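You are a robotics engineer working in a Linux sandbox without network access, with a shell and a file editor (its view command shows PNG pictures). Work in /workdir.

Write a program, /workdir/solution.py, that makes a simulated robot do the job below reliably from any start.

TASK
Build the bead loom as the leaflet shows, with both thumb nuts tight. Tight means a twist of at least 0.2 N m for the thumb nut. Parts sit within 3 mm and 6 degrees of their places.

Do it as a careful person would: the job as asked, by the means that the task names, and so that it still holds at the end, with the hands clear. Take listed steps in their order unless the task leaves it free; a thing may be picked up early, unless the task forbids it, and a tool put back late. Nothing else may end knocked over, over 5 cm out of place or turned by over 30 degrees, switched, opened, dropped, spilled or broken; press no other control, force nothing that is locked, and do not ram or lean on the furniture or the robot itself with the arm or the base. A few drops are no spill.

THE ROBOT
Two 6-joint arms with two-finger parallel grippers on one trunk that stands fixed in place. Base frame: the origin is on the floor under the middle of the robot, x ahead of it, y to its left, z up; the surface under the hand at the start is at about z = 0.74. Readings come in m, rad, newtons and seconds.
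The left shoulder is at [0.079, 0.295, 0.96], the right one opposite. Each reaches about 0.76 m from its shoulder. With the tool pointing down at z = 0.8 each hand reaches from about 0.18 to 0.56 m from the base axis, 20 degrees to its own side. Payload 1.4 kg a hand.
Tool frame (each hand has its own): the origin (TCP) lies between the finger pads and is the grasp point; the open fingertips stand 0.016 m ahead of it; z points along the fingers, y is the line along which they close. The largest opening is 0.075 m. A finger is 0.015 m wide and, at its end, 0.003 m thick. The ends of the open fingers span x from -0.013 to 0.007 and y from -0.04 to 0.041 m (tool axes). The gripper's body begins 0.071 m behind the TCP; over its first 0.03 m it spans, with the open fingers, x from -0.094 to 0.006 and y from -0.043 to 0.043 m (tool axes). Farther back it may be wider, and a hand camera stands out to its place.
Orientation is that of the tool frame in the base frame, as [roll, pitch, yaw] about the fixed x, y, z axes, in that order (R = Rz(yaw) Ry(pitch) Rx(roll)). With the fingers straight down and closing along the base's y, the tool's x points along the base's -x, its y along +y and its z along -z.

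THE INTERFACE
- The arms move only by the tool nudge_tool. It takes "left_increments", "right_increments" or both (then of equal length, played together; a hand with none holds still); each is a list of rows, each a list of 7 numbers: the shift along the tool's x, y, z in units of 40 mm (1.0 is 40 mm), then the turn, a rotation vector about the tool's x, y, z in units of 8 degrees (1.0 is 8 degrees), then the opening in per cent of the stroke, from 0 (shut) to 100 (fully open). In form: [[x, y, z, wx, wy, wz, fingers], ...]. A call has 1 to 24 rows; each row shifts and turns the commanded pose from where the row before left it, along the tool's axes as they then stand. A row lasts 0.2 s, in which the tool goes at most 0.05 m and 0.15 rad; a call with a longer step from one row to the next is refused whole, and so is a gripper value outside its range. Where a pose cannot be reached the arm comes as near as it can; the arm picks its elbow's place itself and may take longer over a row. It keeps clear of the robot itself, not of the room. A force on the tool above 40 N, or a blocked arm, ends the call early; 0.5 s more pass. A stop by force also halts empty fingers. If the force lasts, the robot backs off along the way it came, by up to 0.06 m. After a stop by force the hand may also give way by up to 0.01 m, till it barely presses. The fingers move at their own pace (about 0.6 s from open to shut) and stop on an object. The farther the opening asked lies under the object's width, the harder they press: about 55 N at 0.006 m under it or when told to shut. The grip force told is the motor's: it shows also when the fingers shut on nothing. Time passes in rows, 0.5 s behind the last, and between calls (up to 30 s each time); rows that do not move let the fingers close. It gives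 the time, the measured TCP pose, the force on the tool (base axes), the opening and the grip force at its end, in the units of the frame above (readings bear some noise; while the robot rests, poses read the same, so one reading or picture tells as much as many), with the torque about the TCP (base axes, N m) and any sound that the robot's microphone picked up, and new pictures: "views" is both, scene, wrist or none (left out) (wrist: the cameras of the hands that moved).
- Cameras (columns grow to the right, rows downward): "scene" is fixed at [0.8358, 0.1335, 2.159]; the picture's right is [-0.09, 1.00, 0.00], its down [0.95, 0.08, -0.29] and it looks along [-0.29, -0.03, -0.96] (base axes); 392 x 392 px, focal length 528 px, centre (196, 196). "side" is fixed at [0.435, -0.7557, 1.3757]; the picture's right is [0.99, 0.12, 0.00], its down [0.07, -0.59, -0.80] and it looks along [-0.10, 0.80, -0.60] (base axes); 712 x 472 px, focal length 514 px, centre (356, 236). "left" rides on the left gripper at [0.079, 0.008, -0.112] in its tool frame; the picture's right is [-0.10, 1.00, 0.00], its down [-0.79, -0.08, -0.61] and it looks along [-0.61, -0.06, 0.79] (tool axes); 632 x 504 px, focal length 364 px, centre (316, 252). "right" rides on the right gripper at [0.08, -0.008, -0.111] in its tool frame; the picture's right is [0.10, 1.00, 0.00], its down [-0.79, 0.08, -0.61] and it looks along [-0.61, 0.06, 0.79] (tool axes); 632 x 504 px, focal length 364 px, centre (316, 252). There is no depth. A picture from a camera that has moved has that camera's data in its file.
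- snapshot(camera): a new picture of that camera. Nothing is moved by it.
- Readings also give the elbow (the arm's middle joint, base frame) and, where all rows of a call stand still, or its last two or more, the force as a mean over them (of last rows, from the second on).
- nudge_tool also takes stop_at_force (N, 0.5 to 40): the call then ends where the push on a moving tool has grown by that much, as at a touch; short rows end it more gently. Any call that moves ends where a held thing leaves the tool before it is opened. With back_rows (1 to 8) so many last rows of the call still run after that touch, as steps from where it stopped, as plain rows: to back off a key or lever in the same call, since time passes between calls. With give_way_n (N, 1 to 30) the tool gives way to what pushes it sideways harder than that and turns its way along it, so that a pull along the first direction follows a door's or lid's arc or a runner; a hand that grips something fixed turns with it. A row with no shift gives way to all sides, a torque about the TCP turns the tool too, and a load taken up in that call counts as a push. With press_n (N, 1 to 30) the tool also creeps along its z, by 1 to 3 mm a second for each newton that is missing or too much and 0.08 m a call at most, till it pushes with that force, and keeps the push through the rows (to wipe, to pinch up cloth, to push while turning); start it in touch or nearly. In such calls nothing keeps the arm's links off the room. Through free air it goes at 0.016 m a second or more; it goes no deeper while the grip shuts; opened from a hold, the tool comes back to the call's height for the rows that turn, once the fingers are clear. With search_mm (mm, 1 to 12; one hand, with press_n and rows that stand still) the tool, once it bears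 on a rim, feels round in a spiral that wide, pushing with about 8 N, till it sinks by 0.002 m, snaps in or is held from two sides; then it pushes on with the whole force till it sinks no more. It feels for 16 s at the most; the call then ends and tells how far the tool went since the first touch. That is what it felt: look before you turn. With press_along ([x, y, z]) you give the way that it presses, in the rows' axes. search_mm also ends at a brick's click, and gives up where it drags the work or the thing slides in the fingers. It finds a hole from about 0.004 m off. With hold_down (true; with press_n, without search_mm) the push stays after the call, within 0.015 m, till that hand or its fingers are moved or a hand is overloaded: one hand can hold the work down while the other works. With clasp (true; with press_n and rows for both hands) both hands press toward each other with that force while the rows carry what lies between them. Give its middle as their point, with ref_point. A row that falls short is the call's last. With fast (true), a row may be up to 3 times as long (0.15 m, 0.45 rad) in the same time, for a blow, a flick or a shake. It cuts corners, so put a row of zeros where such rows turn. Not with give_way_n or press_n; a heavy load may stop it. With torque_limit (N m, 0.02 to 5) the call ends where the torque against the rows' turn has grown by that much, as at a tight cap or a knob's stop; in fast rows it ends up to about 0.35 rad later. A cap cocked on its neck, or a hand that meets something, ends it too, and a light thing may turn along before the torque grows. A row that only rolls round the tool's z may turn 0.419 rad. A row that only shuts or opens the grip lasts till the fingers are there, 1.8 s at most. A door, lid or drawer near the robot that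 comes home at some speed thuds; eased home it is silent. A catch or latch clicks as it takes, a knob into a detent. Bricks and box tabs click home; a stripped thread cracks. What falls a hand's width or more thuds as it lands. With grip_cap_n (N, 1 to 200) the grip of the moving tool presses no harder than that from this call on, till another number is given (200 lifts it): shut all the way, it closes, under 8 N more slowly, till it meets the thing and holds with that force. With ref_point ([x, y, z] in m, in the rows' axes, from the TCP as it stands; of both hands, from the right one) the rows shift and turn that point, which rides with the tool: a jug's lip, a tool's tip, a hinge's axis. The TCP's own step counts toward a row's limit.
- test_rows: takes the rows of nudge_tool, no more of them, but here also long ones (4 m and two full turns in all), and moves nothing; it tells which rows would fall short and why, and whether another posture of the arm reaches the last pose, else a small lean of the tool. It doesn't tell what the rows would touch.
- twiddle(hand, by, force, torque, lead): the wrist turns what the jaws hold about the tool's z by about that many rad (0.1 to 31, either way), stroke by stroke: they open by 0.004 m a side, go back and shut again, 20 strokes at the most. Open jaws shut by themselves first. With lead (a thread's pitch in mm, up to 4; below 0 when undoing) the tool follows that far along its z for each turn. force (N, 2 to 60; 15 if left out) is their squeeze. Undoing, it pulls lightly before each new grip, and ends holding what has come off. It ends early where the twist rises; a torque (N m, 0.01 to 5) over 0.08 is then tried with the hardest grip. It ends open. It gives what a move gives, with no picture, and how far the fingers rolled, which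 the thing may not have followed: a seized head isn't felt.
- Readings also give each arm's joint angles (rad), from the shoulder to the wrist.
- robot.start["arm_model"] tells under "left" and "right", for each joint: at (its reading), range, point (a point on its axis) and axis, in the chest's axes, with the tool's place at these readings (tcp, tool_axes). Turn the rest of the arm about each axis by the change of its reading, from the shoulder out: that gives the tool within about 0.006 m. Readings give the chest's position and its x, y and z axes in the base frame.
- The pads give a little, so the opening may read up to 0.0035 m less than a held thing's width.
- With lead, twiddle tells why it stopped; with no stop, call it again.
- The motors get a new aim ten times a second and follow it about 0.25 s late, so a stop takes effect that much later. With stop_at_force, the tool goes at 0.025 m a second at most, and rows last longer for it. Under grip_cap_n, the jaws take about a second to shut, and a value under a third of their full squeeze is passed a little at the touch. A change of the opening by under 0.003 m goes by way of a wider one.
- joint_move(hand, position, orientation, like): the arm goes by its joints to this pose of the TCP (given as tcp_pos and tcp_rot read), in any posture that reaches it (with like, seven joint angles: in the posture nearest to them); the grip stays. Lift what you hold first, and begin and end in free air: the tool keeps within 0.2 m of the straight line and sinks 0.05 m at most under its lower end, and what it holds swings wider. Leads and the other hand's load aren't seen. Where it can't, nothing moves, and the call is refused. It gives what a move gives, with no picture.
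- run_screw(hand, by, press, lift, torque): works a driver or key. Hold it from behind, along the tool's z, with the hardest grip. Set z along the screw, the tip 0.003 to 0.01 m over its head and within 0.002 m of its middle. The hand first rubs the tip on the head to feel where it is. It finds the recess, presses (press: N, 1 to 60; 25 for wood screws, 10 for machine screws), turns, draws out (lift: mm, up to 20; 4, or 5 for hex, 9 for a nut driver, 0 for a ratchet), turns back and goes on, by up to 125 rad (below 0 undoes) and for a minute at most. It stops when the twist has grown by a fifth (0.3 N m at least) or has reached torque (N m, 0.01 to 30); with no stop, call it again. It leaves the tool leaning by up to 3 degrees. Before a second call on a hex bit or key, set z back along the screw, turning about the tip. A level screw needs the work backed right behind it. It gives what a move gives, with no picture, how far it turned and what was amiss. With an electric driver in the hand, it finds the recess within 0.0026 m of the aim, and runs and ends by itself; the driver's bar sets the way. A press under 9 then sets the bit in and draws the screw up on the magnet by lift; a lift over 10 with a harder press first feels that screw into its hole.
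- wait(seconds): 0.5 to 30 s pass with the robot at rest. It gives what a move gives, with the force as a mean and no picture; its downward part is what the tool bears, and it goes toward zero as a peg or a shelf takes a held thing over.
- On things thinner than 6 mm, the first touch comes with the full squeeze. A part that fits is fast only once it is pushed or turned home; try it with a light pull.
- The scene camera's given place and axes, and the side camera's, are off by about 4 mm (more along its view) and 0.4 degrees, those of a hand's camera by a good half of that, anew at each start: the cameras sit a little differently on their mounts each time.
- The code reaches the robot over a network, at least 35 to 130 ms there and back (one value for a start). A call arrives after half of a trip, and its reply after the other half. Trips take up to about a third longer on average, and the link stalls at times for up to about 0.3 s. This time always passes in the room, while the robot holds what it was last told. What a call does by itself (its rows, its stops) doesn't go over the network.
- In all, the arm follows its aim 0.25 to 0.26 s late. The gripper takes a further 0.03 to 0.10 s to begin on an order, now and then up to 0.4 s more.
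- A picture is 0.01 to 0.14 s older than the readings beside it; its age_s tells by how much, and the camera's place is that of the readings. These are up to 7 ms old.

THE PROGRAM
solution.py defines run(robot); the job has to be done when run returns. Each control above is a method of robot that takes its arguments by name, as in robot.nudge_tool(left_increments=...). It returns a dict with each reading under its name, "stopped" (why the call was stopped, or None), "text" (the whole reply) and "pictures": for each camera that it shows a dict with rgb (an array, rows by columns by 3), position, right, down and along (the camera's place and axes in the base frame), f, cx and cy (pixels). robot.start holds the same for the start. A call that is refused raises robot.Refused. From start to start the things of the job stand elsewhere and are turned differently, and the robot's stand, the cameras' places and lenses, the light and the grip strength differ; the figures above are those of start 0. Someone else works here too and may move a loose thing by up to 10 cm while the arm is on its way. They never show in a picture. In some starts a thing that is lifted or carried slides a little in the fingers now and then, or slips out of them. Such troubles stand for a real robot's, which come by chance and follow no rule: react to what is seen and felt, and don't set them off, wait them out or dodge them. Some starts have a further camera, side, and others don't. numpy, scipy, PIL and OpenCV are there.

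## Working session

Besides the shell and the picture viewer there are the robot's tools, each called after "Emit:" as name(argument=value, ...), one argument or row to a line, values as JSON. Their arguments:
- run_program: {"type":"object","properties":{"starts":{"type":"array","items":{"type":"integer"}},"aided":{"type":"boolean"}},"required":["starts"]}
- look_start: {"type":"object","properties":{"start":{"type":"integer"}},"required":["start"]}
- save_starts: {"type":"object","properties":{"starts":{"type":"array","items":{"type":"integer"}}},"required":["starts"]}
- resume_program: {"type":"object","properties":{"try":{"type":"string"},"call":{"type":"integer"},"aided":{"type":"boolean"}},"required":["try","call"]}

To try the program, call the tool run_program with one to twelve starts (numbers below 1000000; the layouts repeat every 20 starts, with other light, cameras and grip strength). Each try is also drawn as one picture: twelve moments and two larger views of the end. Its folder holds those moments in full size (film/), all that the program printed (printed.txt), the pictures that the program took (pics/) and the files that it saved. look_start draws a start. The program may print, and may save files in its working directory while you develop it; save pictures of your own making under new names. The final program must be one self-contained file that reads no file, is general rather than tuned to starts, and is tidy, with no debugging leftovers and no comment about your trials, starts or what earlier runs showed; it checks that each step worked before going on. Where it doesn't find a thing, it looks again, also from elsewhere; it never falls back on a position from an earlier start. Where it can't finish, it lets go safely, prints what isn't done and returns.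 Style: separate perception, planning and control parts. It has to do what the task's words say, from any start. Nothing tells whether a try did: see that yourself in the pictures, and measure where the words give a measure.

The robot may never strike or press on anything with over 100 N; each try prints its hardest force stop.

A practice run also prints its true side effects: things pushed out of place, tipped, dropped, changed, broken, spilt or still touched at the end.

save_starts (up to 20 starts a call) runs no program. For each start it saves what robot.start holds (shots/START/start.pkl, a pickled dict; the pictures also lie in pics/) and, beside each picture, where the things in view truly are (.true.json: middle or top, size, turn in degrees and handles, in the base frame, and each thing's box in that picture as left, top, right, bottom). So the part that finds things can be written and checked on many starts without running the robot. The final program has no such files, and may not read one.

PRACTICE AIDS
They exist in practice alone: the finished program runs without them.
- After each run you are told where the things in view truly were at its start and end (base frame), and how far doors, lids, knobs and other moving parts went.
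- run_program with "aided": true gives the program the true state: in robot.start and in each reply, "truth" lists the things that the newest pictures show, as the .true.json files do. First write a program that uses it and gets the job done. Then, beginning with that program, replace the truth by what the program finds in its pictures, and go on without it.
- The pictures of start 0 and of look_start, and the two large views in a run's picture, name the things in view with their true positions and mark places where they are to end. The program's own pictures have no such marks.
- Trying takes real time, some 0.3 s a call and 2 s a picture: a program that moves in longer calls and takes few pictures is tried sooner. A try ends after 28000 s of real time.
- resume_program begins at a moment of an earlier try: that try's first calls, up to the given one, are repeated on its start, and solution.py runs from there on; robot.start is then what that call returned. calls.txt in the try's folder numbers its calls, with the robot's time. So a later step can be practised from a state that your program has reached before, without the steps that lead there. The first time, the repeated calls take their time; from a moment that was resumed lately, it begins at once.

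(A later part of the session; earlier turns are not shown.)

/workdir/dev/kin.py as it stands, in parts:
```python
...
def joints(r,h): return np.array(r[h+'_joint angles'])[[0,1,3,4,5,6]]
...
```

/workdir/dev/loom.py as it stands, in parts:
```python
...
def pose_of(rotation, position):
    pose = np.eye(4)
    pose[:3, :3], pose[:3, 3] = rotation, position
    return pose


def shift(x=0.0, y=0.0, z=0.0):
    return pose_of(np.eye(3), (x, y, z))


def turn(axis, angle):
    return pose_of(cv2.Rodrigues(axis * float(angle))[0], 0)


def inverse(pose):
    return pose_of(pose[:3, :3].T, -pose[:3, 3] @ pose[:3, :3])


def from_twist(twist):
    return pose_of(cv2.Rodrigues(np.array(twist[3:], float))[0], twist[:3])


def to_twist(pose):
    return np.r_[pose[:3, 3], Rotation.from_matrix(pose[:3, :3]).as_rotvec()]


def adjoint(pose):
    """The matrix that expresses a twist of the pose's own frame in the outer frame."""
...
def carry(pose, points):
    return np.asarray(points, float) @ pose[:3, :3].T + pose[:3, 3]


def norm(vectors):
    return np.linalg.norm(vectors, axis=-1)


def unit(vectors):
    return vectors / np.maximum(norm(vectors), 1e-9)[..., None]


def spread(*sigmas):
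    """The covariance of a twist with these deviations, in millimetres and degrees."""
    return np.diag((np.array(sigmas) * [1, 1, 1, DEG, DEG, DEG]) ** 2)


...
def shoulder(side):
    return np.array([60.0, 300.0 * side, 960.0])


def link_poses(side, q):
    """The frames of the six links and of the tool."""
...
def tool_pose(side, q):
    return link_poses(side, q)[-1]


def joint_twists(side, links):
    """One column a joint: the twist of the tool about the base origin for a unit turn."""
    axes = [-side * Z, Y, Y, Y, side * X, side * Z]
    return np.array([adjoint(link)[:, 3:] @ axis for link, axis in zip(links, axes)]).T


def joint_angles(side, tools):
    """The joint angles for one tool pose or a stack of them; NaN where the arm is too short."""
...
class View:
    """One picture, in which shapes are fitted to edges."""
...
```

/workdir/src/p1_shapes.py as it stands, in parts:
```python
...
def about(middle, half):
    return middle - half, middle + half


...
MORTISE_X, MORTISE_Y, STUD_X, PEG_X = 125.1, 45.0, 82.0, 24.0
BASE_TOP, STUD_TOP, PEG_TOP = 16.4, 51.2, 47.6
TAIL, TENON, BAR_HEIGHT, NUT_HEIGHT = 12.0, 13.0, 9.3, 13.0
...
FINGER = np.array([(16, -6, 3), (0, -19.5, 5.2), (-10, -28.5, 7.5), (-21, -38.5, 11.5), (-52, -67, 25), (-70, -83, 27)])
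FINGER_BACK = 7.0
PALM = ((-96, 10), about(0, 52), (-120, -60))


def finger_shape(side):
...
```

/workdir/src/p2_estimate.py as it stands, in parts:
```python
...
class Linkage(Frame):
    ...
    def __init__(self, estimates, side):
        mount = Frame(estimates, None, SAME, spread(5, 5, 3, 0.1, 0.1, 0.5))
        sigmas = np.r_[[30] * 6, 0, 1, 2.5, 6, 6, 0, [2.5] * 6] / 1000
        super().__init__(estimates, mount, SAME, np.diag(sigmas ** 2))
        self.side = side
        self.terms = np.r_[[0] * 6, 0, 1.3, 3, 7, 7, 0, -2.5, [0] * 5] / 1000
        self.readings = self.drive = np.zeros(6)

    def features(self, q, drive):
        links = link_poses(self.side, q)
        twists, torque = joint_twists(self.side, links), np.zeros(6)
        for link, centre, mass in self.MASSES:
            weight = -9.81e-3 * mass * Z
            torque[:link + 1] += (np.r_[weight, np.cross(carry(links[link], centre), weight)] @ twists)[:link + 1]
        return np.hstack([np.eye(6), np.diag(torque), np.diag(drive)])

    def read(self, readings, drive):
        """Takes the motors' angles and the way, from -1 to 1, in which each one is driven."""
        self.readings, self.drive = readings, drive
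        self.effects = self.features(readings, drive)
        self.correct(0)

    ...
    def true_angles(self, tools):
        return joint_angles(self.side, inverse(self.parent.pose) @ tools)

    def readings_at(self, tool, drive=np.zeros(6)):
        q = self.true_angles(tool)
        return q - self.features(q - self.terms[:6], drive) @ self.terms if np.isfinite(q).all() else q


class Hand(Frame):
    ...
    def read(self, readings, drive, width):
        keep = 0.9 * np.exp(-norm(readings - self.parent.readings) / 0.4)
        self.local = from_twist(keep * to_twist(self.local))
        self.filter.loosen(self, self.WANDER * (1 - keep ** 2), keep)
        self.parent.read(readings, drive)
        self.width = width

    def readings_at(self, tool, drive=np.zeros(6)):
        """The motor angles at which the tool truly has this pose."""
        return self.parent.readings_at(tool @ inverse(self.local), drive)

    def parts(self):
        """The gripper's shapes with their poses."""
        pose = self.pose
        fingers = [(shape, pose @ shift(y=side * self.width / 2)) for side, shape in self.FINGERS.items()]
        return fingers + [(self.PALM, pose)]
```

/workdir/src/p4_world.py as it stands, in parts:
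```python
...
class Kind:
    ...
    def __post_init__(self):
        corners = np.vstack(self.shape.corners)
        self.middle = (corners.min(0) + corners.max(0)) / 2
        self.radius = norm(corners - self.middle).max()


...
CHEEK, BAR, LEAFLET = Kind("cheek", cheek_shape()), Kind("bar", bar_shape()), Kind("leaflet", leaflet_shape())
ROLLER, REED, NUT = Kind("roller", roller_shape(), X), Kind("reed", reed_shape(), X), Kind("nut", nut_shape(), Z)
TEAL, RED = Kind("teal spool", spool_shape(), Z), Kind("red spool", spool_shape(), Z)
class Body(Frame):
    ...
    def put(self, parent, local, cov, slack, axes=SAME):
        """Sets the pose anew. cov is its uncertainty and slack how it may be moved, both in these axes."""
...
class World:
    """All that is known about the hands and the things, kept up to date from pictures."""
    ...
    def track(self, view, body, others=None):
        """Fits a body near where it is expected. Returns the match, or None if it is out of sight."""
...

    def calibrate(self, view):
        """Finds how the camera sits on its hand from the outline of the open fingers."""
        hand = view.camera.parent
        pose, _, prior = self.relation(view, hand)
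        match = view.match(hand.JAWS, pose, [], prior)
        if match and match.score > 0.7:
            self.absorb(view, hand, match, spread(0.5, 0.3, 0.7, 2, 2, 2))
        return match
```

View /workdir/start0/pics/000_side.png

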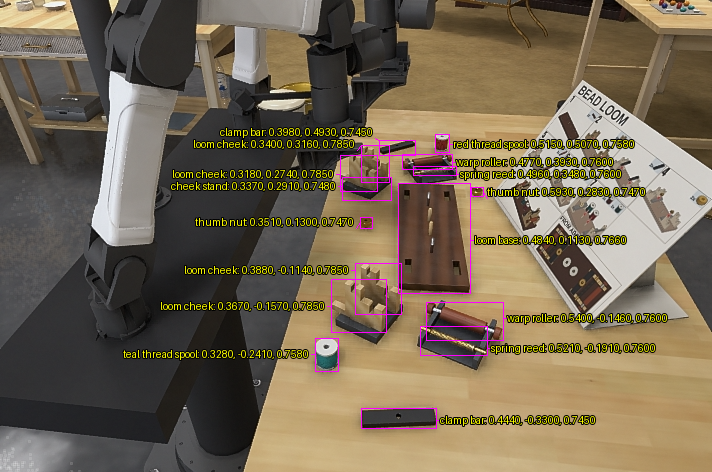

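```bash
cd /workdir; python - <<'E'
import re
s=open('src/p2_estimate.py').read()
s=s.replace("        self.readings = self.drive = np.zeros(6)\n","        self.read(np.zeros(6), np.zeros(6))\n")
open('src/p2_estimate.py','w').write(s)
E
cd dev; python t8.py; cat vz.py; cat collect.py
```

```text
  jaws [-2.1  2.1  2.8]  jaws [-0.5  0.4  6.6]
 0 t1.7 innov [4.6 0.4 0.2 0.3 0.2 0.4 4.1 0.5 0.3 0.4 0.3 0.4] err [0.  2.  1.4 4.1 0.6 1.6 1.  1.7 2.2 0.9 1.1 1.7 1.1 3.  1.8 2.  3.  2.3 1.2]
    {'jaws': '0.89/0.90', 'base': '0.79/0.88', 'rest': '0.74/0.86', 'roller': '0.71/0.85', 'stand': '0.90/0.93', 'cheek': '0.74/0.83', 'reed': '0.67/0.76', 'bar': '0.89/0.97', 'nut': '0.76/0.87', 'teal spool': '0.86/0.87', 'red spool': '0.84/0.84'}
  jaws [-0.6  0.8  0.5]  jaws [ 0.8 -0.5 -2.3]
 1 t1.7 innov [1.3 0.4 0.5 0.5 0.4 0.3 3.6 0.6 0.4 0.6 0.3 0.2] err [0.  1.5 1.6 4.5 1.5 2.2 1.9 2.4 1.8 1.7 2.2 1.9 2.  2.9 2.7 0.9 1.1 1.2 1.9]
    {'jaws': '0.91/0.92', 'base': '0.74/0.88', 'rest': '0.79/0.85', 'roller': '0.82/0.86', 'stand': '0.81/0.92', 'cheek': '0.63/0.78', 'reed': '0.67/0.75', 'teal spool': '0.77/0.83', 'red spool': '0.81/0.82', 'nut': '0.81/0.84', 'bar': '0.72/0.88'}
  jaws [-0.1  0.4 -2.2]  jaws [-0.4  1.1 -0. ]
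 2 t2.1 innov [3.1 0.2 0.4 0.4 0.6 0.6 2.  0.5 0.4 0.4 0.5 0.6] err [0.  2.2 1.5 2.9 0.6 1.9 0.7 2.1 1.8 0.8 1.3 1.9 0.9 2.6 0.8 2.7 8.7 2.2 0.2]
    {'jaws': '0.88/0.89', 'base': '0.78/0.88', 'rest': '0.62/0.85', 'roller': '0.65/0.77', 'stand': '0.79/0.91', 'cheek': '0.70/0.77', 'reed': '0.62/0.74', 'bar': '0.87/0.93', 'teal spool': '0.82/0.83', 'red spool': '0.81/0.82', 'nut': '0.72/0.81'}
  jaws [-4.  -0.5  4. ]  jaws [-1.9 -0.2  4.6]
 3 t1.5 innov [5.4 0.4 0.3 0.4 0.3 0.4 4.1 0.4 0.  0.3 0.3 0.3] err [0.  0.8 0.5 0.7 0.8 0.3 0.5 0.9 0.6 0.6 0.6 1.  1.1 0.4 0.8 1.2 1.  0.5 0.9]
    {'jaws': '0.88/0.90', 'base': '0.91/0.93', 'rest': '0.84/0.91', 'roller': '0.86/0.91', 'stand': '0.91/0.95', 'cheek': '0.67/0.88', 'reed': '0.64/0.84', 'teal spool': '0.85/0.89', 'red spool': '0.80/0.87', 'nut': '0.84/0.91', 'bar': '0.87/0.98'}
  jaws [ 0.3  1.5 -0.2]  jaws [-2.6  1.   4. ]
 9 t1.5 innov [4.1 0.4 0.5 0.3 0.3 0.6 3.1 0.5 0.4 0.4 0.2 0.3] err [0.  1.1 0.3 1.3 0.5 1.6 0.8 1.8 1.3 0.4 1.3 2.7 1.7 1.1 0.3 1.7 1.  1.4 1.1]
    {'jaws': '0.88/0.89', 'base': '0.85/0.90', 'rest': '0.79/0.88', 'roller': '0.72/0.87', 'stand': '0.79/0.96', 'cheek': '0.72/0.84', 'reed': '0.51/0.75', 'bar': '0.87/0.94', 'red spool': '0.84/0.85', 'nut': '0.85/0.87', 'teal spool': '0.86/0.86'}
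  jaws [ 0.8  1.9 -0.7]  jaws [ 1.2 -0.7 -1.3]
 10 t1.9 innov [2.6 0.4 0.1 0.2 0.6 0.8 3.9 0.4 0.2 0.5 0.3 0.5] err [0.  1.1 0.3 0.7 0.8 0.9 0.8 0.8 0.9 1.  0.9 0.2 1.1 0.4 0.8 1.5 1.5 0.8 0.3]
    {'jaws': '0.89/0.90', 'base': '0.82/0.91', 'rest': '0.75/0.87', 'roller': '0.70/0.87', 'stand': '0.89/0.95', 'cheek': '0.68/0.75', 'reed': '0.68/0.81', 'bar': '0.78/0.95', 'teal spool': '0.73/0.79', 'red spool': '0.67/0.82', 'nut': '0.82/0.87'}
  jaws [-2.6 -3.1 -1.9]  jaws [-0.6 -0.3  3.3]
 13 t1.5 innov [1.6 0.3 0.1 0.6 0.8 0.9 3.7 0.7 0.2 0.4 0.7 0.7] err [0.  1.7 0.7 1.3 0.3 0.4 0.8 0.5 0.8 0.8 0.9 5.1 1.1 1.1 0.3 1.9 1.4 0.7 0.9]
    {'jaws': '0.89/0.90', 'base': '0.86/0.92', 'rest': '0.83/0.89', 'roller': '0.75/0.89', 'stand': '0.84/0.95', 'cheek': '0.77/0.85', 'reed': '0.60/0.82', 'bar': '0.74/0.96', 'teal spool': '0.82/0.86', 'nut': '0.82/0.90', 'red spool': '0.84/0.86'}
  jaws [1.4 0.1 4.5]  jaws [-4.2 -0.6  1. ]
 15 t1.4 innov [6.  0.3 0.4 0.5 0.3 0.4 1.7 0.4 0.7 0.5 0.6 0.6] err [0.  1.6 0.3 1.7 0.7 1.9 1.3 1.8 1.9 0.9 1.6 1.  1.3 3.1 0.9 0.7 2.4 2.2 1.2]
    {'jaws': '0.84/0.88', 'base': '0.85/0.91', 'rest': '0.71/0.90', 'roller': '0.75/0.90', 'stand': '0.92/0.96', 'cheek': '0.65/0.88', 'reed': '0.66/0.81', 'nut': '0.82/0.89', 'bar': '0.88/0.97', 'red spool': '0.85/0.86', 'teal spool': '0.82/0.87'}
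  jaws [-1.4  1.   0.3]  jaws [ 0.8 -0.7 -1.3]
 18 t1.4 innov [2.9 0.4 0.5 0.7 0.4 0.7 4.1 0.4 0.3 0.3 0.3 0.3] err [0.  2.5 1.2 2.2 0.6 2.3 1.5 2.2 2.8 1.7 1.5 4.7 1.8 2.7 2.1 1.2 2.6 1.2 2.9]
    {'jaws': '0.87/0.88', 'base': '0.84/0.92', 'rest': '0.84/0.89', 'roller': '0.78/0.92', 'stand': '0.86/0.96', 'cheek': '0.75/0.86', 'reed': '0.64/0.79', 'bar': '0.91/0.94', 'red spool': '0.86/0.89', 'nut': '0.82/0.87', 'teal spool': '0.85/0.87'}
  jaws [-0.5 -2.2 -3.2]  jaws [-0.4 -0.2  1.9]
 19 t1.4 innov [4.1 0.2 0.2 0.2 0.4 0.6 1.9 0.2 0.3 0.3 0.4 0.3] err [0.  1.5 1.8 1.3 1.4 1.9 1.9 2.2 1.5 1.9 2.1 1.1 2.7 2.6 2.6 1.7 2.8 1.2 2.3]
    {'jaws': '0.88/0.88', 'base': '0.84/0.92', 'rest': '0.85/0.89', 'roller': '0.85/0.90', 'stand': '0.82/0.94', 'cheek': '0.77/0.88', 'reed': '0.74/0.81', 'bar': '0.85/0.95', 'teal spool': '0.87/0.89', 'red spool': '0.86/0.89', 'nut': '0.75/0.89'}
import pickle,cv2,numpy as np,sys
sys.path.insert(0,'/workdir')
from mont import mont
_c={}
def L(run):
    if run not in _c: _c[run]=pickle.load(open(f'/workdir/runs/{run}/log.pkl','rb'))
    return _c[run]
def crop(im,cx,cy,w,h,s,gamma=1.0,rot=False,grid=False):
    x0=max(0,int(cx-w/2)); y0=max(0,int(cy-h/2))
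    c=im[y0:y0+h,x0:x0+w,::-1]
    c=(255*(c/255.)**gamma).astype(np.uint8)
    c=cv2.resize(c,None,fx=s,fy=s,interpolation=cv2.INTER_CUBIC)
    if rot: c=cv2.rotate(c,cv2.ROTATE_180)
    if grid:
        for x in range((x0//20+1)*20,x0+w,20): cv2.line(c,(int((x-x0+.5)*s),0),(int((x-x0+.5)*s),6),(255,255,0),1); cv2.putText(c,str(x),(int((x-x0)*s)-10,18),0,0.4,(255,255,0),1)
        for y in range((y0//20+1)*20,y0+h,20): cv2.line(c,(0,int((y-y0+.5)*s)),(6,int((y-y0+.5)*s)),(255,255,0),1); cv2.putText(c,str(y),(8,int((y-y0)*s)+6),0,0.4,(255,255,0),1)
    return c
import sys,pickle
sys.path.insert(0,'/workdir/dev')
from vis import *
def run(robot):
    r=robot.start; log=[]; qc={}
    def jm(h,B):
        nonlocal r
        r=robot.joint_move(hand=h,position=list(map(float,B[:3,3])),orientation=list(map(float,Ro.from_matrix(B[:3,:3]).as_euler('xyz')))); qc[h]=ik(h,B)
    def go(h,B,pic=True):
        nonlocal r
        q=ik(h,B); n=int(np.abs(q-qc[h]).max()/0.09)+1; rows=[]; A=fk(h,qc[h])
        for k in range(1,n+1):
            C=fk(h,qc[h]+(q-qc[h])*k/n); rows+=rows_to(A,C,100,0.049,0.149); A=C
        rows+=[[0]*6+[100]]*2; qc[h]=q
        while len(rows)>24: robot.nudge_tool(**{h+'_increments':rows[:20]}); rows=rows[20:]
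        r=robot.nudge_tool(**{h+'_increments':rows},views='wrist' if pic else 'none')
        if pic: log.append((h,'survey',q,r))
    P=lambda h,x,y,z,hd,t:T(tool_rot(hd*SIGN[h],t),[x/1e3,y*SIGN[h]/1e3,z/1e3])
    for h in sorted(SIGN,key=lambda h:-SIGN[h]*r[h+'_tcp_pos'][1]): jm(h,P(h,230,500,1000,45,0))
    robot.wait(seconds=0.5); x=robot.snapshot(camera='scene'); log.append(('scene','scene',None,{**r,**x}))
    for h in SIGN:
        for v in [(340,130,1010,-10,15),(390,60,990,-60,10),(280,120,1020,-20,-5),(390,230,1000,-25,28),(390,400,1010,5,25),(290,420,1020,15,-3)]: go(h,P(h,*v))
        go(h,P(h,230,500,1000,45,0),False)
    pickle.dump(log,open('log.pkl','wb'))
```

View /workdir/view/m.png

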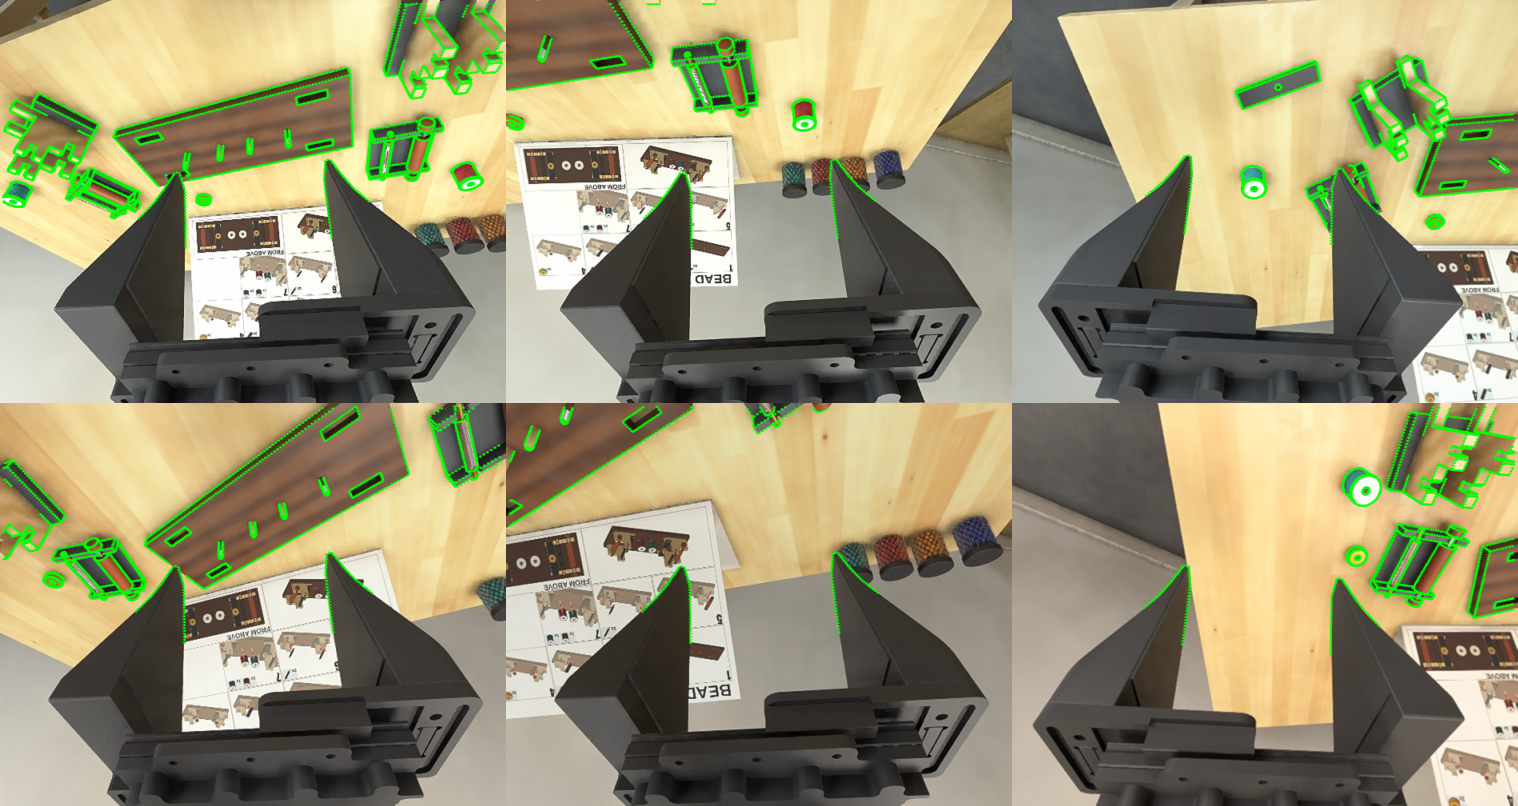

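```bash
cd /workdir; cat > src/p6_plan.py <<'E'
# ==================================================================================================
# Planning: where the parts go, how they are grasped and along which way they are carried
# ==================================================================================================

Seat = namedtuple("Seat", "kind local depth")  # a pose on the base, and the height over it of the first touch
Grasp = namedtuple("Grasp", "tool width depth cost")  # the tool's pose on the part, and the height that frees it
Plan = namedtuple("Plan", "cost hand body grasp gap")


def seats(base_pose):
    """The places of all parts in the order of the leaflet; far cheeks come before near ones."""
    left, far = np.sign(base_pose[1, 0]), np.sign(base_pose[0, 1])
    ends, across = (left, -left), turn(Z, np.pi / 2)

    def at(end, x, y, z):
        return shift(end * x, y, BASE_TOP + z) @ turn(Z, np.pi * (end < 0))

    return ([Seat(CHEEK, at(end, MORTISE_X, row * MORTISE_Y, 0), TENON) for end in ends for row in (far, -far)]
            + [Seat(BAR, at(end, STUD_X, 0, TAIL) @ across, STUD_TOP - BASE_TOP - TAIL) for end in ends]
            + [Seat(NUT, at(end, STUD_X, 0, TAIL + BAR_HEIGHT), NUT_HEIGHT) for end in ends]
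            + [Seat(ROLLER, at(end, MORTISE_X + 21.1, 0, 33.7) @ across, 25.0) for end in ends]
            + [Seat(REED, at(end, MORTISE_X - 15, 0, 60.8) @ across, 17.0) for end in ends]
            + [Seat(kind, at(end, PEG_X, 0, 0), PEG_TOP - BASE_TOP) for kind, end in zip((TEAL, RED), ends)])


def grasp_at(point, heading, tilt, width, top, cost=0.0):
    """The middle of the fingertips' pads at this point of a part whose top is at that height."""
    tips = 8 * np.cos(tilt * DEG) + 6.5 * abs(np.sin(tilt * DEG))
    tool = shift(*point) @ turn(Z, heading * DEG) @ shift(z=tips) @ aim(0, tilt) @ shift(-0.5, 0, -8)
    return Grasp(tool, width, top - point[2], cost + ((tilt - 15) / 25) ** 2)


TILTS = (0, 10, 20, 30, 40)
GRASPS = {
    CHEEK: [grasp_at((-15, 0, 52), heading, tilt, 30, 72) for heading in (90, -90) for tilt in TILTS]
    + [grasp_at((-12, 0, 42), heading, tilt, 12, 72, 1.5) for heading in (0, 180) for tilt in TILTS],
    BAR: [grasp_at((x, 0, 2), 0, tilt, 22, BAR_HEIGHT, abs(x) / 30) for x in (-14, -7, 0, 7) for tilt in TILTS],
    ROLLER: [grasp_at((x, 0, -8), 0, tilt, 22, 11, abs(x) / 20) for x in (-10, 0, 10) for tilt in TILTS],
    REED: [grasp_at((x, 0, -8), 0, tilt, 11.5, 6, abs(x) / 20) for x in (-10, 0, 10) for tilt in TILTS],
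    NUT: [grasp_at((0, 0, 3), 0, tilt, 26, NUT_HEIGHT) for tilt in TILTS],
    TEAL: [grasp_at((0, 0, 17), 0, tilt, 34, 36) for tilt in TILTS],
}
GRASPS[RED] = GRASPS[TEAL]


def like_poses(kind, pose):
    """The poses, turned about the part's z, in which it looks the same."""
    count = 1 if kind is CHEEK else 24 if kind.axis is Z else 2
    return np.array([pose @ turn(Z, 2 * np.pi * k / count) for k in range(count)])


def gripper_points(opening):
    """Points on the fingers, the palm and the camera, in the tool's frame."""
    points = []
    for z in (16, 12, 8, 3, -2, -8, -15, -22, -30, -38, -46, -54, -62):
        low, thick = (np.interp(-z, -FINGER[:, 0], column) for column in FINGER.T[1:])
        for x in np.linspace(low, FINGER_BACK, 3 + int(-low / 9)):
            points += [(x, side * (opening / 2 + y), z) for side in (1, -1) for y in (0, thick)]
    for spans in (PALM, CAMERA_BOX):
        points += itertools.product(*(np.linspace(*span, count) for span, count in zip(spans, (7, 7, 2))))
    return np.array(points, float)


def clearance(world, tools, points, without):
    """For each tool pose, how far points that ride with it stay from the table and the things."""
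    points = points @ tools[:, :3, :3].transpose(0, 2, 1) + tools[:, None, :3, 3]
    gaps = np.minimum(points[..., 2] - TABLE + 7, 30)
    for body in world.bodies:
        if body.known and body not in without:
            local, solids = carry(inverse(body.pose), points), body.kind.shape.planes
            near = (np.abs(local - body.kind.middle) < body.kind.half + 30).all(-1)
            planes, starts = np.vstack(solids), np.cumsum([0] + [len(solid) for solid in solids[:-1]])
            distances = np.maximum.reduceat(local[near] @ planes[:, :3].T + planes[:, 3], starts, axis=1)
            gaps[near] = np.minimum(gaps[near], distances.min(1, initial=30))
    return gaps.min(1)


def crowding(gaps):
    return np.where(gaps > 1, (np.maximum(9 - gaps, 0) / 3) ** 2, np.inf)


def strain(hand, tools):
    """How awkward each tool pose is for the arm; infinite where it is out of reach."""
    q = hand.parent.true_angles(tools) - hand.parent.terms[:6]
    margin = np.minimum(q - JOINT_LOW, JOINT_HIGH - q).min(-1)
    bend = q[..., 2] - np.arctan2(FOREARM[1], FOREARM[0])
    cost = (np.maximum(0.9 - bend, 0) / 0.3) ** 2 + (np.maximum(0.4 - margin, 0) / 0.15) ** 2
    cost += 0.1 * q[..., 5] ** 2 + 2 * (q[..., 4] - np.pi / 2) ** 2
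    return np.where((margin > 0.08) & (bend > 0.3), cost, np.inf)


def pose_costs(hand, tools, rise):
    return (strain(hand, tools) + strain(hand, shift(z=rise) @ tools)) / 2


def choose_pick(world, bodies, target, depth):
    """The best hand, part and grasp for bringing one of these parts to the target pose, or None."""
    plans = []
    for body in bodies:
        starts, ends = like_poses(body.kind, body.pose), like_poses(body.kind, target)
        for grasp in GRASPS[body.kind]:
            placing = crowding(clearance(world, ends @ grasp.tool, gripper_points(grasp.width + 6), [body]))
            for gap in (8, 5):
                picking = crowding(np.minimum(gap, clearance(world, starts @ grasp.tool,
                                                             gripper_points(grasp.width + 2 * gap), [body])))
                for hand in world.hands.values():
                    first = picking + pose_costs(hand, starts @ grasp.tool, grasp.depth + 25)
                    last = placing + pose_costs(hand, ends @ grasp.tool, depth + 20)
                    turned = grasp._replace(tool=inverse(body.pose) @ starts[first.argmin()] @ grasp.tool)
                    plans.append(Plan(grasp.cost + first.min() + last.min(), hand, body, turned, gap))
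    return min((plan for plan in plans if np.isfinite(plan.cost)), key=lambda plan: plan.cost, default=None)


def choose_place(world, body, target, depth):
    """The best of the like poses at the target for a part in a hand, or None."""
    hand, ends = body.parent, like_poses(body.kind, target)
    tools = ends @ inverse(body.local)
    costs = pose_costs(hand, tools, depth + 20)
    costs += crowding(np.maximum(clearance(world, tools, gripper_points(hand.width + 6), [body]), 1.1))
    return ends[costs.argmin()] if np.isfinite(costs.min()) else None


def within_reach(hand, tool):
    """The pose, drawn toward the shoulder as far as the arm needs."""
    inward = unit((shoulder(hand.side) - tool[:3, 3]) * [1, 1, 0])
    tools = np.array([shift(*inward * step) @ tool for step in np.arange(0, 200, 2)])
    return tools[np.isfinite(strain(hand, tools)).argmax()]


def between(first, last, count):
    """Poses along the straight way from one pose to another, the first left out."""
    twist = to_twist(inverse(first) @ last)
    return [first @ from_twist(twist * k / count) for k in range(1, count + 1)]


def route(world, hand, goal):
    """Joint readings, one set a row, that lead up, across at the lowest safe height and down to the goal."""
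    held = [body for body in world.bodies if body.known and body.parent is hand]
    points = np.vstack([gripper_points(hand.width)] + [carry(body.local, body.kind.hull) for body in held])
    best = None
    for height in np.arange(40, 260, 30):
        tops = [shift(z=max(0, TABLE + height - carry(pose, points)[:, 2].min())) @ pose for pose in (hand.pose, goal)]
        up, down = ([hand.readings_at(within_reach(hand, pose))
                     for pose in [end] + between(end, top, int(np.ceil((top - end)[2, 3] / 25)))]
                    for end, top in zip((hand.pose, goal), tops))
        fractions = np.linspace(0, 1, 2 + int(np.abs(down[-1] - up[-1]).max() / 0.075))[1:, None]
        across = up[-1] + (down[-1] - up[-1]) * (fractions - 0.1 * np.sin(2 * np.pi * fractions))
        tools = np.array([hand.pose_at(q) for q in [up[-1], *across]])
        gap = clearance(world, tools, points, held).min()
        if best is None or gap > best[0] + 3:
            best = gap, np.array([*up[1:], *across, *down[-2::-1]])
        if gap >= 25:
            break
    return best[1]


E
cat > src/p7_arm.py <<'E'
# ==================================================================================================
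# Control: one soft arm
# ==================================================================================================

class Arm:
    """Moves an arm along joint paths, with its command ahead of each joint by that joint's friction."""

    FRICTION = np.array([7, 23, 13, 14, 13, 13]) / 1000
    STIFFNESS = np.array([80, 80, 80, 10, 10, 10])
    RUN_UP = np.array([12, 12, 12, 15, 15, 15]) / 1000

    def __init__(self, robot, hand):
        self.robot, self.hand, self.name = robot, hand, hand.name
        self.leads = {way: way * self.FRICTION for way in (1, -1)}
        self.opening, self.command, self.drive = FULL_OPENING, None, np.zeros(6)
        self.read(robot.start)

    def read(self, reply):
        self.reply = reply
        rotation = Rotation.from_euler("xyz", reply[self.name + "_tcp_rot"]).as_matrix()
        self.readings = joint_angles(self.hand.side, pose_of(rotation, np.array(reply[self.name + "_tcp_pos"]) * 1000))
        if self.command is not None:
            self.drive = np.clip((self.command - self.readings) / self.FRICTION, -1, 1)
        self.hand.read(self.readings, self.drive, 1000 * reply[self.name + "_width"])

    def jump(self, q):
        """A move by the robot's own planner, after which the command is known exactly."""
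        pose = tool_pose(self.hand.side, q)
        reply = self.robot.joint_move(hand=self.name, position=(pose[:3, 3] / 1000).tolist(),
                                      orientation=Rotation.from_matrix(pose[:3, :3]).as_euler("xyz").tolist())
        self.command = q
        self.read(reply)

    def rows(self, commands):
        rows, pose = [], tool_pose(self.hand.side, self.command)
        for command in commands:
            goal = tool_pose(self.hand.side, command)
            twist = to_twist(inverse(pose) @ goal)
            for step in between(pose, goal, 1 + int(max(norm(twist[:3]) / 48, norm(twist[3:]) / 0.145))):
                twist, pose = to_twist(inverse(pose) @ step), step
                rows.append([*twist[:3] / 40, *twist[3:] / (8 * DEG), 100 * self.opening / FULL_OPENING])
        return np.array(rows).tolist()

    def play(self, commands, look=False, **options):
        """Sends joint commands, one set a row. Returns False if the robot stopped on the way."""
        rows = self.rows(commands)
        for start in range(0, len(rows), 24):
            views = "wrist" if look and start + 24 >= len(rows) else "none"
            reply = self.robot.nudge_tool(**{self.name + "_increments": rows[start:start + 24]}, views=views, **options)
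            if reply["stopped"]:
                break
        self.command = commands[-1]
        self.read(reply)
        if reply["stopped"]:
            self.command = self.readings + self.yielding(self.wrench())
        return not reply["stopped"]

    def wrench(self):
        return np.r_[self.reply[self.name + "_wrist_force"], self.reply[self.name + "_wrist_torque"]]

    def yielding(self, wrench):
        """How far the command lies beyond the joints while this wrench (N, N m) acts on the tool."""
        links = link_poses(self.hand.side, self.readings)
        twists = adjoint(shift(*-links[-1][:3, 3])) @ joint_twists(self.hand.side, links)
        return -(wrench * [1e-3, 1e-3, 1e-3, 1, 1, 1]) @ twists / self.STIFFNESS

    def follow(self, path, look=False, **options):
        """Passes through joint readings, one set a row, and comes to rest at the last."""
        steps = np.diff([self.readings, *path], axis=0)
        leads = np.where(steps > 0, self.leads[1], self.leads[-1])
        commands = path + np.where(np.abs(steps) > 0.0008, leads, (self.leads[1] + self.leads[-1]) / 2)
        return self.play([*commands, commands[-1]], look, **options)

    def line(self, goal, pace):
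        count = 1 + int(norm(goal[:3, 3] - self.hand.pose[:3, 3]) / pace)
        return np.array([self.hand.readings_at(pose, self.drive) for pose in between(self.hand.pose, goal, count)])

    def glide(self, goal, pace=5.0, look=False):
        """Moves the tool straight to the goal, by pace millimetres a row."""
        return self.follow(self.line(goal, pace), look)

    def settle(self, goal, start):
        """Comes to the goal by way of the start, with every joint in steady motion, and looks."""
        first = self.hand.readings_at(start)
        way = np.where(self.hand.readings_at(goal) > first, 1, -1)
        last = self.hand.readings_at(goal, way)
        first = last - way * np.maximum(way * (last - first), self.RUN_UP)
        back = np.linspace(self.readings, first, 3 + int(np.abs(first - self.readings).max() / 0.03))[1:]
        if self.follow(np.vstack([back, np.linspace(first, last, 4)[1:]]), look=True):
            for sign, leads in self.leads.items():
                leads += 0.6 * (way == sign) * np.clip(self.command - self.readings - leads, -0.01, 0.01)

    def set_opening(self, opening, look=False):
        """Opens or shuts the fingers, with no load left in the joints."""
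        self.opening = float(np.clip(opening, 0, FULL_OPENING))
        self.play([self.command] * 2, look)

    def relax(self):
        self.follow(np.array([self.readings]))


E
cat > src/p8_job.py <<'E'
# ==================================================================================================
# The job
# ==================================================================================================

class Trouble(Exception):
    """A step did not work as planned."""


class Job:
    def __init__(self, robot):
        self.robot, self.world = robot, World()
        self.arms = {hand: Arm(robot, hand) for hand in self.world.hands.values()}
        self.base, self.placed = None, {}

    def see(self, arm, first=()):
        """Updates the world from the arm's newest picture, beginning with the bodies named."""
        pictures = arm.reply["pictures"] or self.robot.snapshot(camera=arm.name)["pictures"]
        self.view = View(pictures[arm.name], arm.hand.camera)
        return self.world.observe(self.view, first)

    def travel(self, arm, goal, look=True):
        arm.follow(route(self.world, arm.hand, goal), look)

    def park(self, arm):
        goal = parking_pose(arm.hand.side)
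        if norm(arm.hand.pose[:3, 3] - goal[:3, 3]) > 40:
            self.travel(arm, goal, look=False)

    def aim_at(self, arm, goal, run_up, point, tolerance, bodies):
        """Brings the tool to goal(), as seen, until a point of its frame is within tolerance sideways."""
        for attempt in range(5):
            arm.settle(goal(), shift(*run_up) @ goal())
            self.see(arm, bodies)
            miss = carry(arm.hand.pose, point) - carry(goal(), point)
            turned = norm(to_twist(inverse(goal()) @ arm.hand.pose)[3:])
            self.note("aim", miss, turned / DEG)
            if norm(miss[:2]) < tolerance * (1 + 0.2 * attempt) and abs(miss[2]) < 3 and turned < 1.5 * DEG:
                break

    def note(self, *words):
        pass

    def pick(self, plan):
        arm, body, grasp = self.arms[plan.hand], plan.body, plan.grasp
        holder = [body.parent] if body.parent else []

        def above(height):
            return shift(z=height) @ body.pose @ grasp.tool

        arm.opening = min(grasp.width + 2 * plan.gap, FULL_OPENING)
        self.travel(arm, above(grasp.depth + 35))
        self.see(arm, holder + [body])
        self.aim_at(arm, lambda: above(grasp.depth + 5), 10 * Z, 8 * Z, 1.5, holder + [body])
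        arm.glide(above(0), look=True)
        self.see(arm, holder + [body])
        self.note("at grasp", to_twist(inverse(above(0)) @ arm.hand.pose))
        arm.relax()
        arm.set_opening(0)
        if abs(arm.hand.width - grasp.width + 1) > 3.5:
            raise Trouble(f"the fingers closed to {arm.hand.width:.0f} mm on a {body.kind.name}")
        self.world.take(body, arm.hand)
        arm.glide(shift(z=22) @ arm.hand.pose, look=True)
        self.see(arm, [body])
        self.note("in hand", to_twist(grasp.tool @ body.local))

    def insert(self, body, seat):
        arm, base = self.arms[body.parent], self.base
        local = inverse(base.pose) @ choose_place(self.world, body, base.pose @ seat.local, seat.depth)

        def above(height):
            return base.pose @ shift(z=height) @ local @ inverse(body.local)

        inward = base.pose[:3, 0] * -np.sign(local[0, 3]) * (8 if body.kind is BAR else 0)
        tip = carry(body.local, Z * (-TENON if body.kind is CHEEK else 0))
        self.travel(arm, shift(*2 * inward) @ above(seat.depth + 20))
        self.see(arm, [base, body])
        for attempt in range(4):
            self.aim_at(arm, lambda: above(seat.depth + 3.5), 10 * Z + inward, tip, 0.7, [base, body])
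            arm.glide(above(-1), pace=4, look=True)
            self.see(arm, [base, body])
            error = to_twist(inverse(base.pose @ local) @ body.pose)
            self.note("sunk", error)
            if error[2] < 3 or body.kind is NUT:
                break
        else:
            raise Trouble(f"a {body.kind.name} does not go into its place")
        arm.relax()
        arm.set_opening(arm.hand.width + 9)
        self.world.seat(body, base, local)
        arm.glide(shift(z=30) @ arm.hand.pose, pace=8, look=True)
        self.see(arm, [base])

    def fit(self, seat):
        free = [body for body in self.world.bodies if body.kind is seat.kind and body.parent is not self.base]
        plan = choose_pick(self.world, free, self.base.pose @ seat.local, seat.depth)
        if not plan:
            raise Trouble(f"no {seat.kind.name} can be brought to its place")
        self.note("plan", seat.kind.name, plan.hand.name, plan.cost, plan.gap, plan.grasp.width)
        for hand, arm in self.arms.items():
            if hand is not plan.hand:
                self.park(arm)
        self.pick(plan)
        self.insert(plan.body, seat)


def parking_pose(side):
    return shift(230, 500 * side, 1000) @ aim(45 * side, 0)
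E
python - <<'E'
s=open('src/p1_shapes.py').read()
s=s.replace("PALM = ((-96, 10), about(0, 52), (-120, -60))\n","PALM = ((-96, 10), about(0, 52), (-120, -60))\nCAMERA_BOX = ((10, 112), about(0, 34), (-150, -96))\n")
open('src/p1_shapes.py','w').write(s)
s=open('src/p2_estimate.py').read()
s=s.replace('''    def parts(self):''','''    def pose_at(self, readings):
        """The pose that the tool truly has at these motor angles."""
        linkage = self.parent
        q = readings + linkage.features(readings, np.zeros(6)) @ linkage.terms
        return linkage.parent.pose @ tool_pose(self.side, q) @ self.local

    def parts(self):''')
open('src/p2_estimate.py','w').write(s)
s=open('src/p4_world.py').read()
s=s.replace('''        self.middle = (corners.min(0) + corners.max(0)) / 2
''','''        self.hull = corners[ConvexHull(corners).vertices]
        self.middle, self.half = (corners.max(0) + corners.min(0)) / 2, np.ptp(corners, axis=0) / 2
''')
s=s.replace('''    def calibrate(self, view):''','''    def observe(self, view, first=()):
        """Tracks all known bodies in a picture, the named and the large ones first. Returns their matches."""
        known = sorted((body for body in self.bodies if body.known), key=lambda body: -body.kind.radius)
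        return {body: self.track(view, body) for body in [*first] + [body for body in known if body not in first]}

    def take(self, body, hand):
        """Hands a body to the fingers that have shut on it."""
        local = inverse(hand.pose) @ body.pose
        body.put(hand, local, spread(1.5, 1.2, 1.5, 1.5, 2, 1.5), spread(4, 0.3, 4, 1, 8, 1), inverse(local))

    def seat(self, body, holder, local):
        """Records that a body sits in another, with a little play."""
        body.put(holder, local, spread(0.4, 0.4, 0.3, 1, 0.5, 1), spread(2, 2, 3, 3, 3, 3))

    def calibrate(self, view):''')
open('src/p4_world.py','w').write(s)
E
python - <<'E'
import pickle,json
r=pickle.load(open('/workdir/shots/0/start.pkl','rb')); print(r.keys())
th=json.load(open('/workdir/shots/0/pics/000_scene.true.json'))['things']
for t in th[:6]: print(t)
import glob; print(glob.glob('/workdir/runs/*'))
E
sed -n '/def truth_poses/,$p' dev/models.py
```

```text
dict_keys(['stopped', 'text', 'clock', 'left_tcp_pos', 'left_tcp_rot', 'left_wrist_force', 'left_wrist_torque', 'left_width', 'left_gripper_force', 'left_joint angles', 'left_elbow', 'right_tcp_pos', 'right_tcp_rot', 'right_wrist_force', 'right_wrist_torque', 'right_width', 'right_gripper_force', 'right_joint angles', 'right_elbow', 'chest position', 'chest axes', 'pictures', 'arm_model'])
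{'name': 'loom base', 'centre': [0.484, 0.113, 0.766], 'size': [0.35, 0.128, 0.052], 'yaw': -87.0, 'tilt': 0, 'foot_top_z': [0.74, 0.792], 'box': [137, 198, 266, 249]}
{'name': 'loom cheek', 'centre': [0.34, 0.316, 0.785], 'size': [0.098, 0.012, 0.085], 'yaw': -28.0, 'tilt': 0, 'foot_top_z': [0.743, 0.828], 'box': [268, 162, 290, 193]}
{'name': 'loom cheek', 'centre': [0.318, 0.274, 0.785], 'size': [0.098, 0.012, 0.085], 'yaw': -28.0, 'tilt': 0, 'foot_top_z': [0.743, 0.828], 'box': [253, 162, 267, 185]}
{'name': 'warp roller', 'centre': [0.477, 0.393, 0.76], 'size': [0.022, 0.125, 0.022], 'yaw': -68.0, 'tilt': 9, 'foot_top_z': [0.747, 0.773], 'box': [294, 206, 317, 251]}
{'name': 'spring reed', 'centre': [0.496, 0.348, 0.76], 'size': [0.012, 0.11, 0.012], 'yaw': -67.0, 'tilt': 24, 'foot_top_z': [0.752, 0.768], 'box': [280, 214, 296, 253]}
{'name': 'clamp bar', 'centre': [0.398, 0.493, 0.745], 'size': [0.022, 0.102, 0.01], 'yaw': -55.0, 'tilt': 0, 'foot_top_z': [0.74, 0.75], 'box': [327, 187, 355, 222]}
['/workdir/runs/008_start8', '/workdir/runs/005_start17', '/workdir/runs/010_start13', '/workdir/runs/005_start4', '/workdir/runs/008_start7', '/workdir/runs/004_start17', '/workdir/runs/004_start12', '/workdir/runs/010_start18', '/workdir/runs/007_start8', '/workdir/runs/002_start0', '/workdir/runs/010_start10', '/workdir/runs/003_start0', '/workdir/runs/006_start7', '/workdir/runs/009_start7', '/workdir/runs/010_start19', '/workdir/runs/010_start15', '/workdir/runs/010_start2', '/workdir/runs/006_start3', '/workdir/runs/010_start3', '/workdir/runs/006_start8', '/workdir/runs/010_start0', '/workdir/runs/004_start0', '/workdir/runs/010_start9', '/workdir/runs/004_start6', '/workdir/runs/007_start7', '/workdir/runs/010_start1']
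def truth_poses(things):
    "dev only: true poses in my shape frames"
    out=[]; ch=[]; ro=[]
    for t in things:
        c=np.array(t['centre']); y=np.radians(t['yaw']); n=t['name']
        if 'base' in n: out.append(('base',T(Rz(y),[c[0],c[1],.74])))
        if n=='loom cheek': M=T(Rz(y),[c[0],c[1],.756])@T(p=[0.009,0,0]); out.append(('cheek',M)); ch.append(M)
        if n=='warp roller': M=T(Rz(y+np.pi/2),c); out.append(('roller',M)); ro.append(M)
        if 'reed' in n: out.append(('reed',T(Rz(y+np.pi/2),c)))
        if 'bar' in n: out.append(('bar',T(Rz(y+np.pi/2),[c[0],c[1],.74])))
        if 'nut' in n: out.append(('nut',T(p=[c[0],c[1],.74])))
        if 'spool' in n: out.append(('spool',T(p=[c[0],c[1],.74])))
    for a,b in zip(ch[::2],ch[1::2]):
        M=a.copy(); M[:3,3]=(a[:3,3]+b[:3,3])/2; M[2,3]=.74; out.append(('stand',M))
    for M in ro:
        M=M@T(p=[0,-0.024,0]); M[2,3]=.74; out.append(('rest',M))
    return out
```

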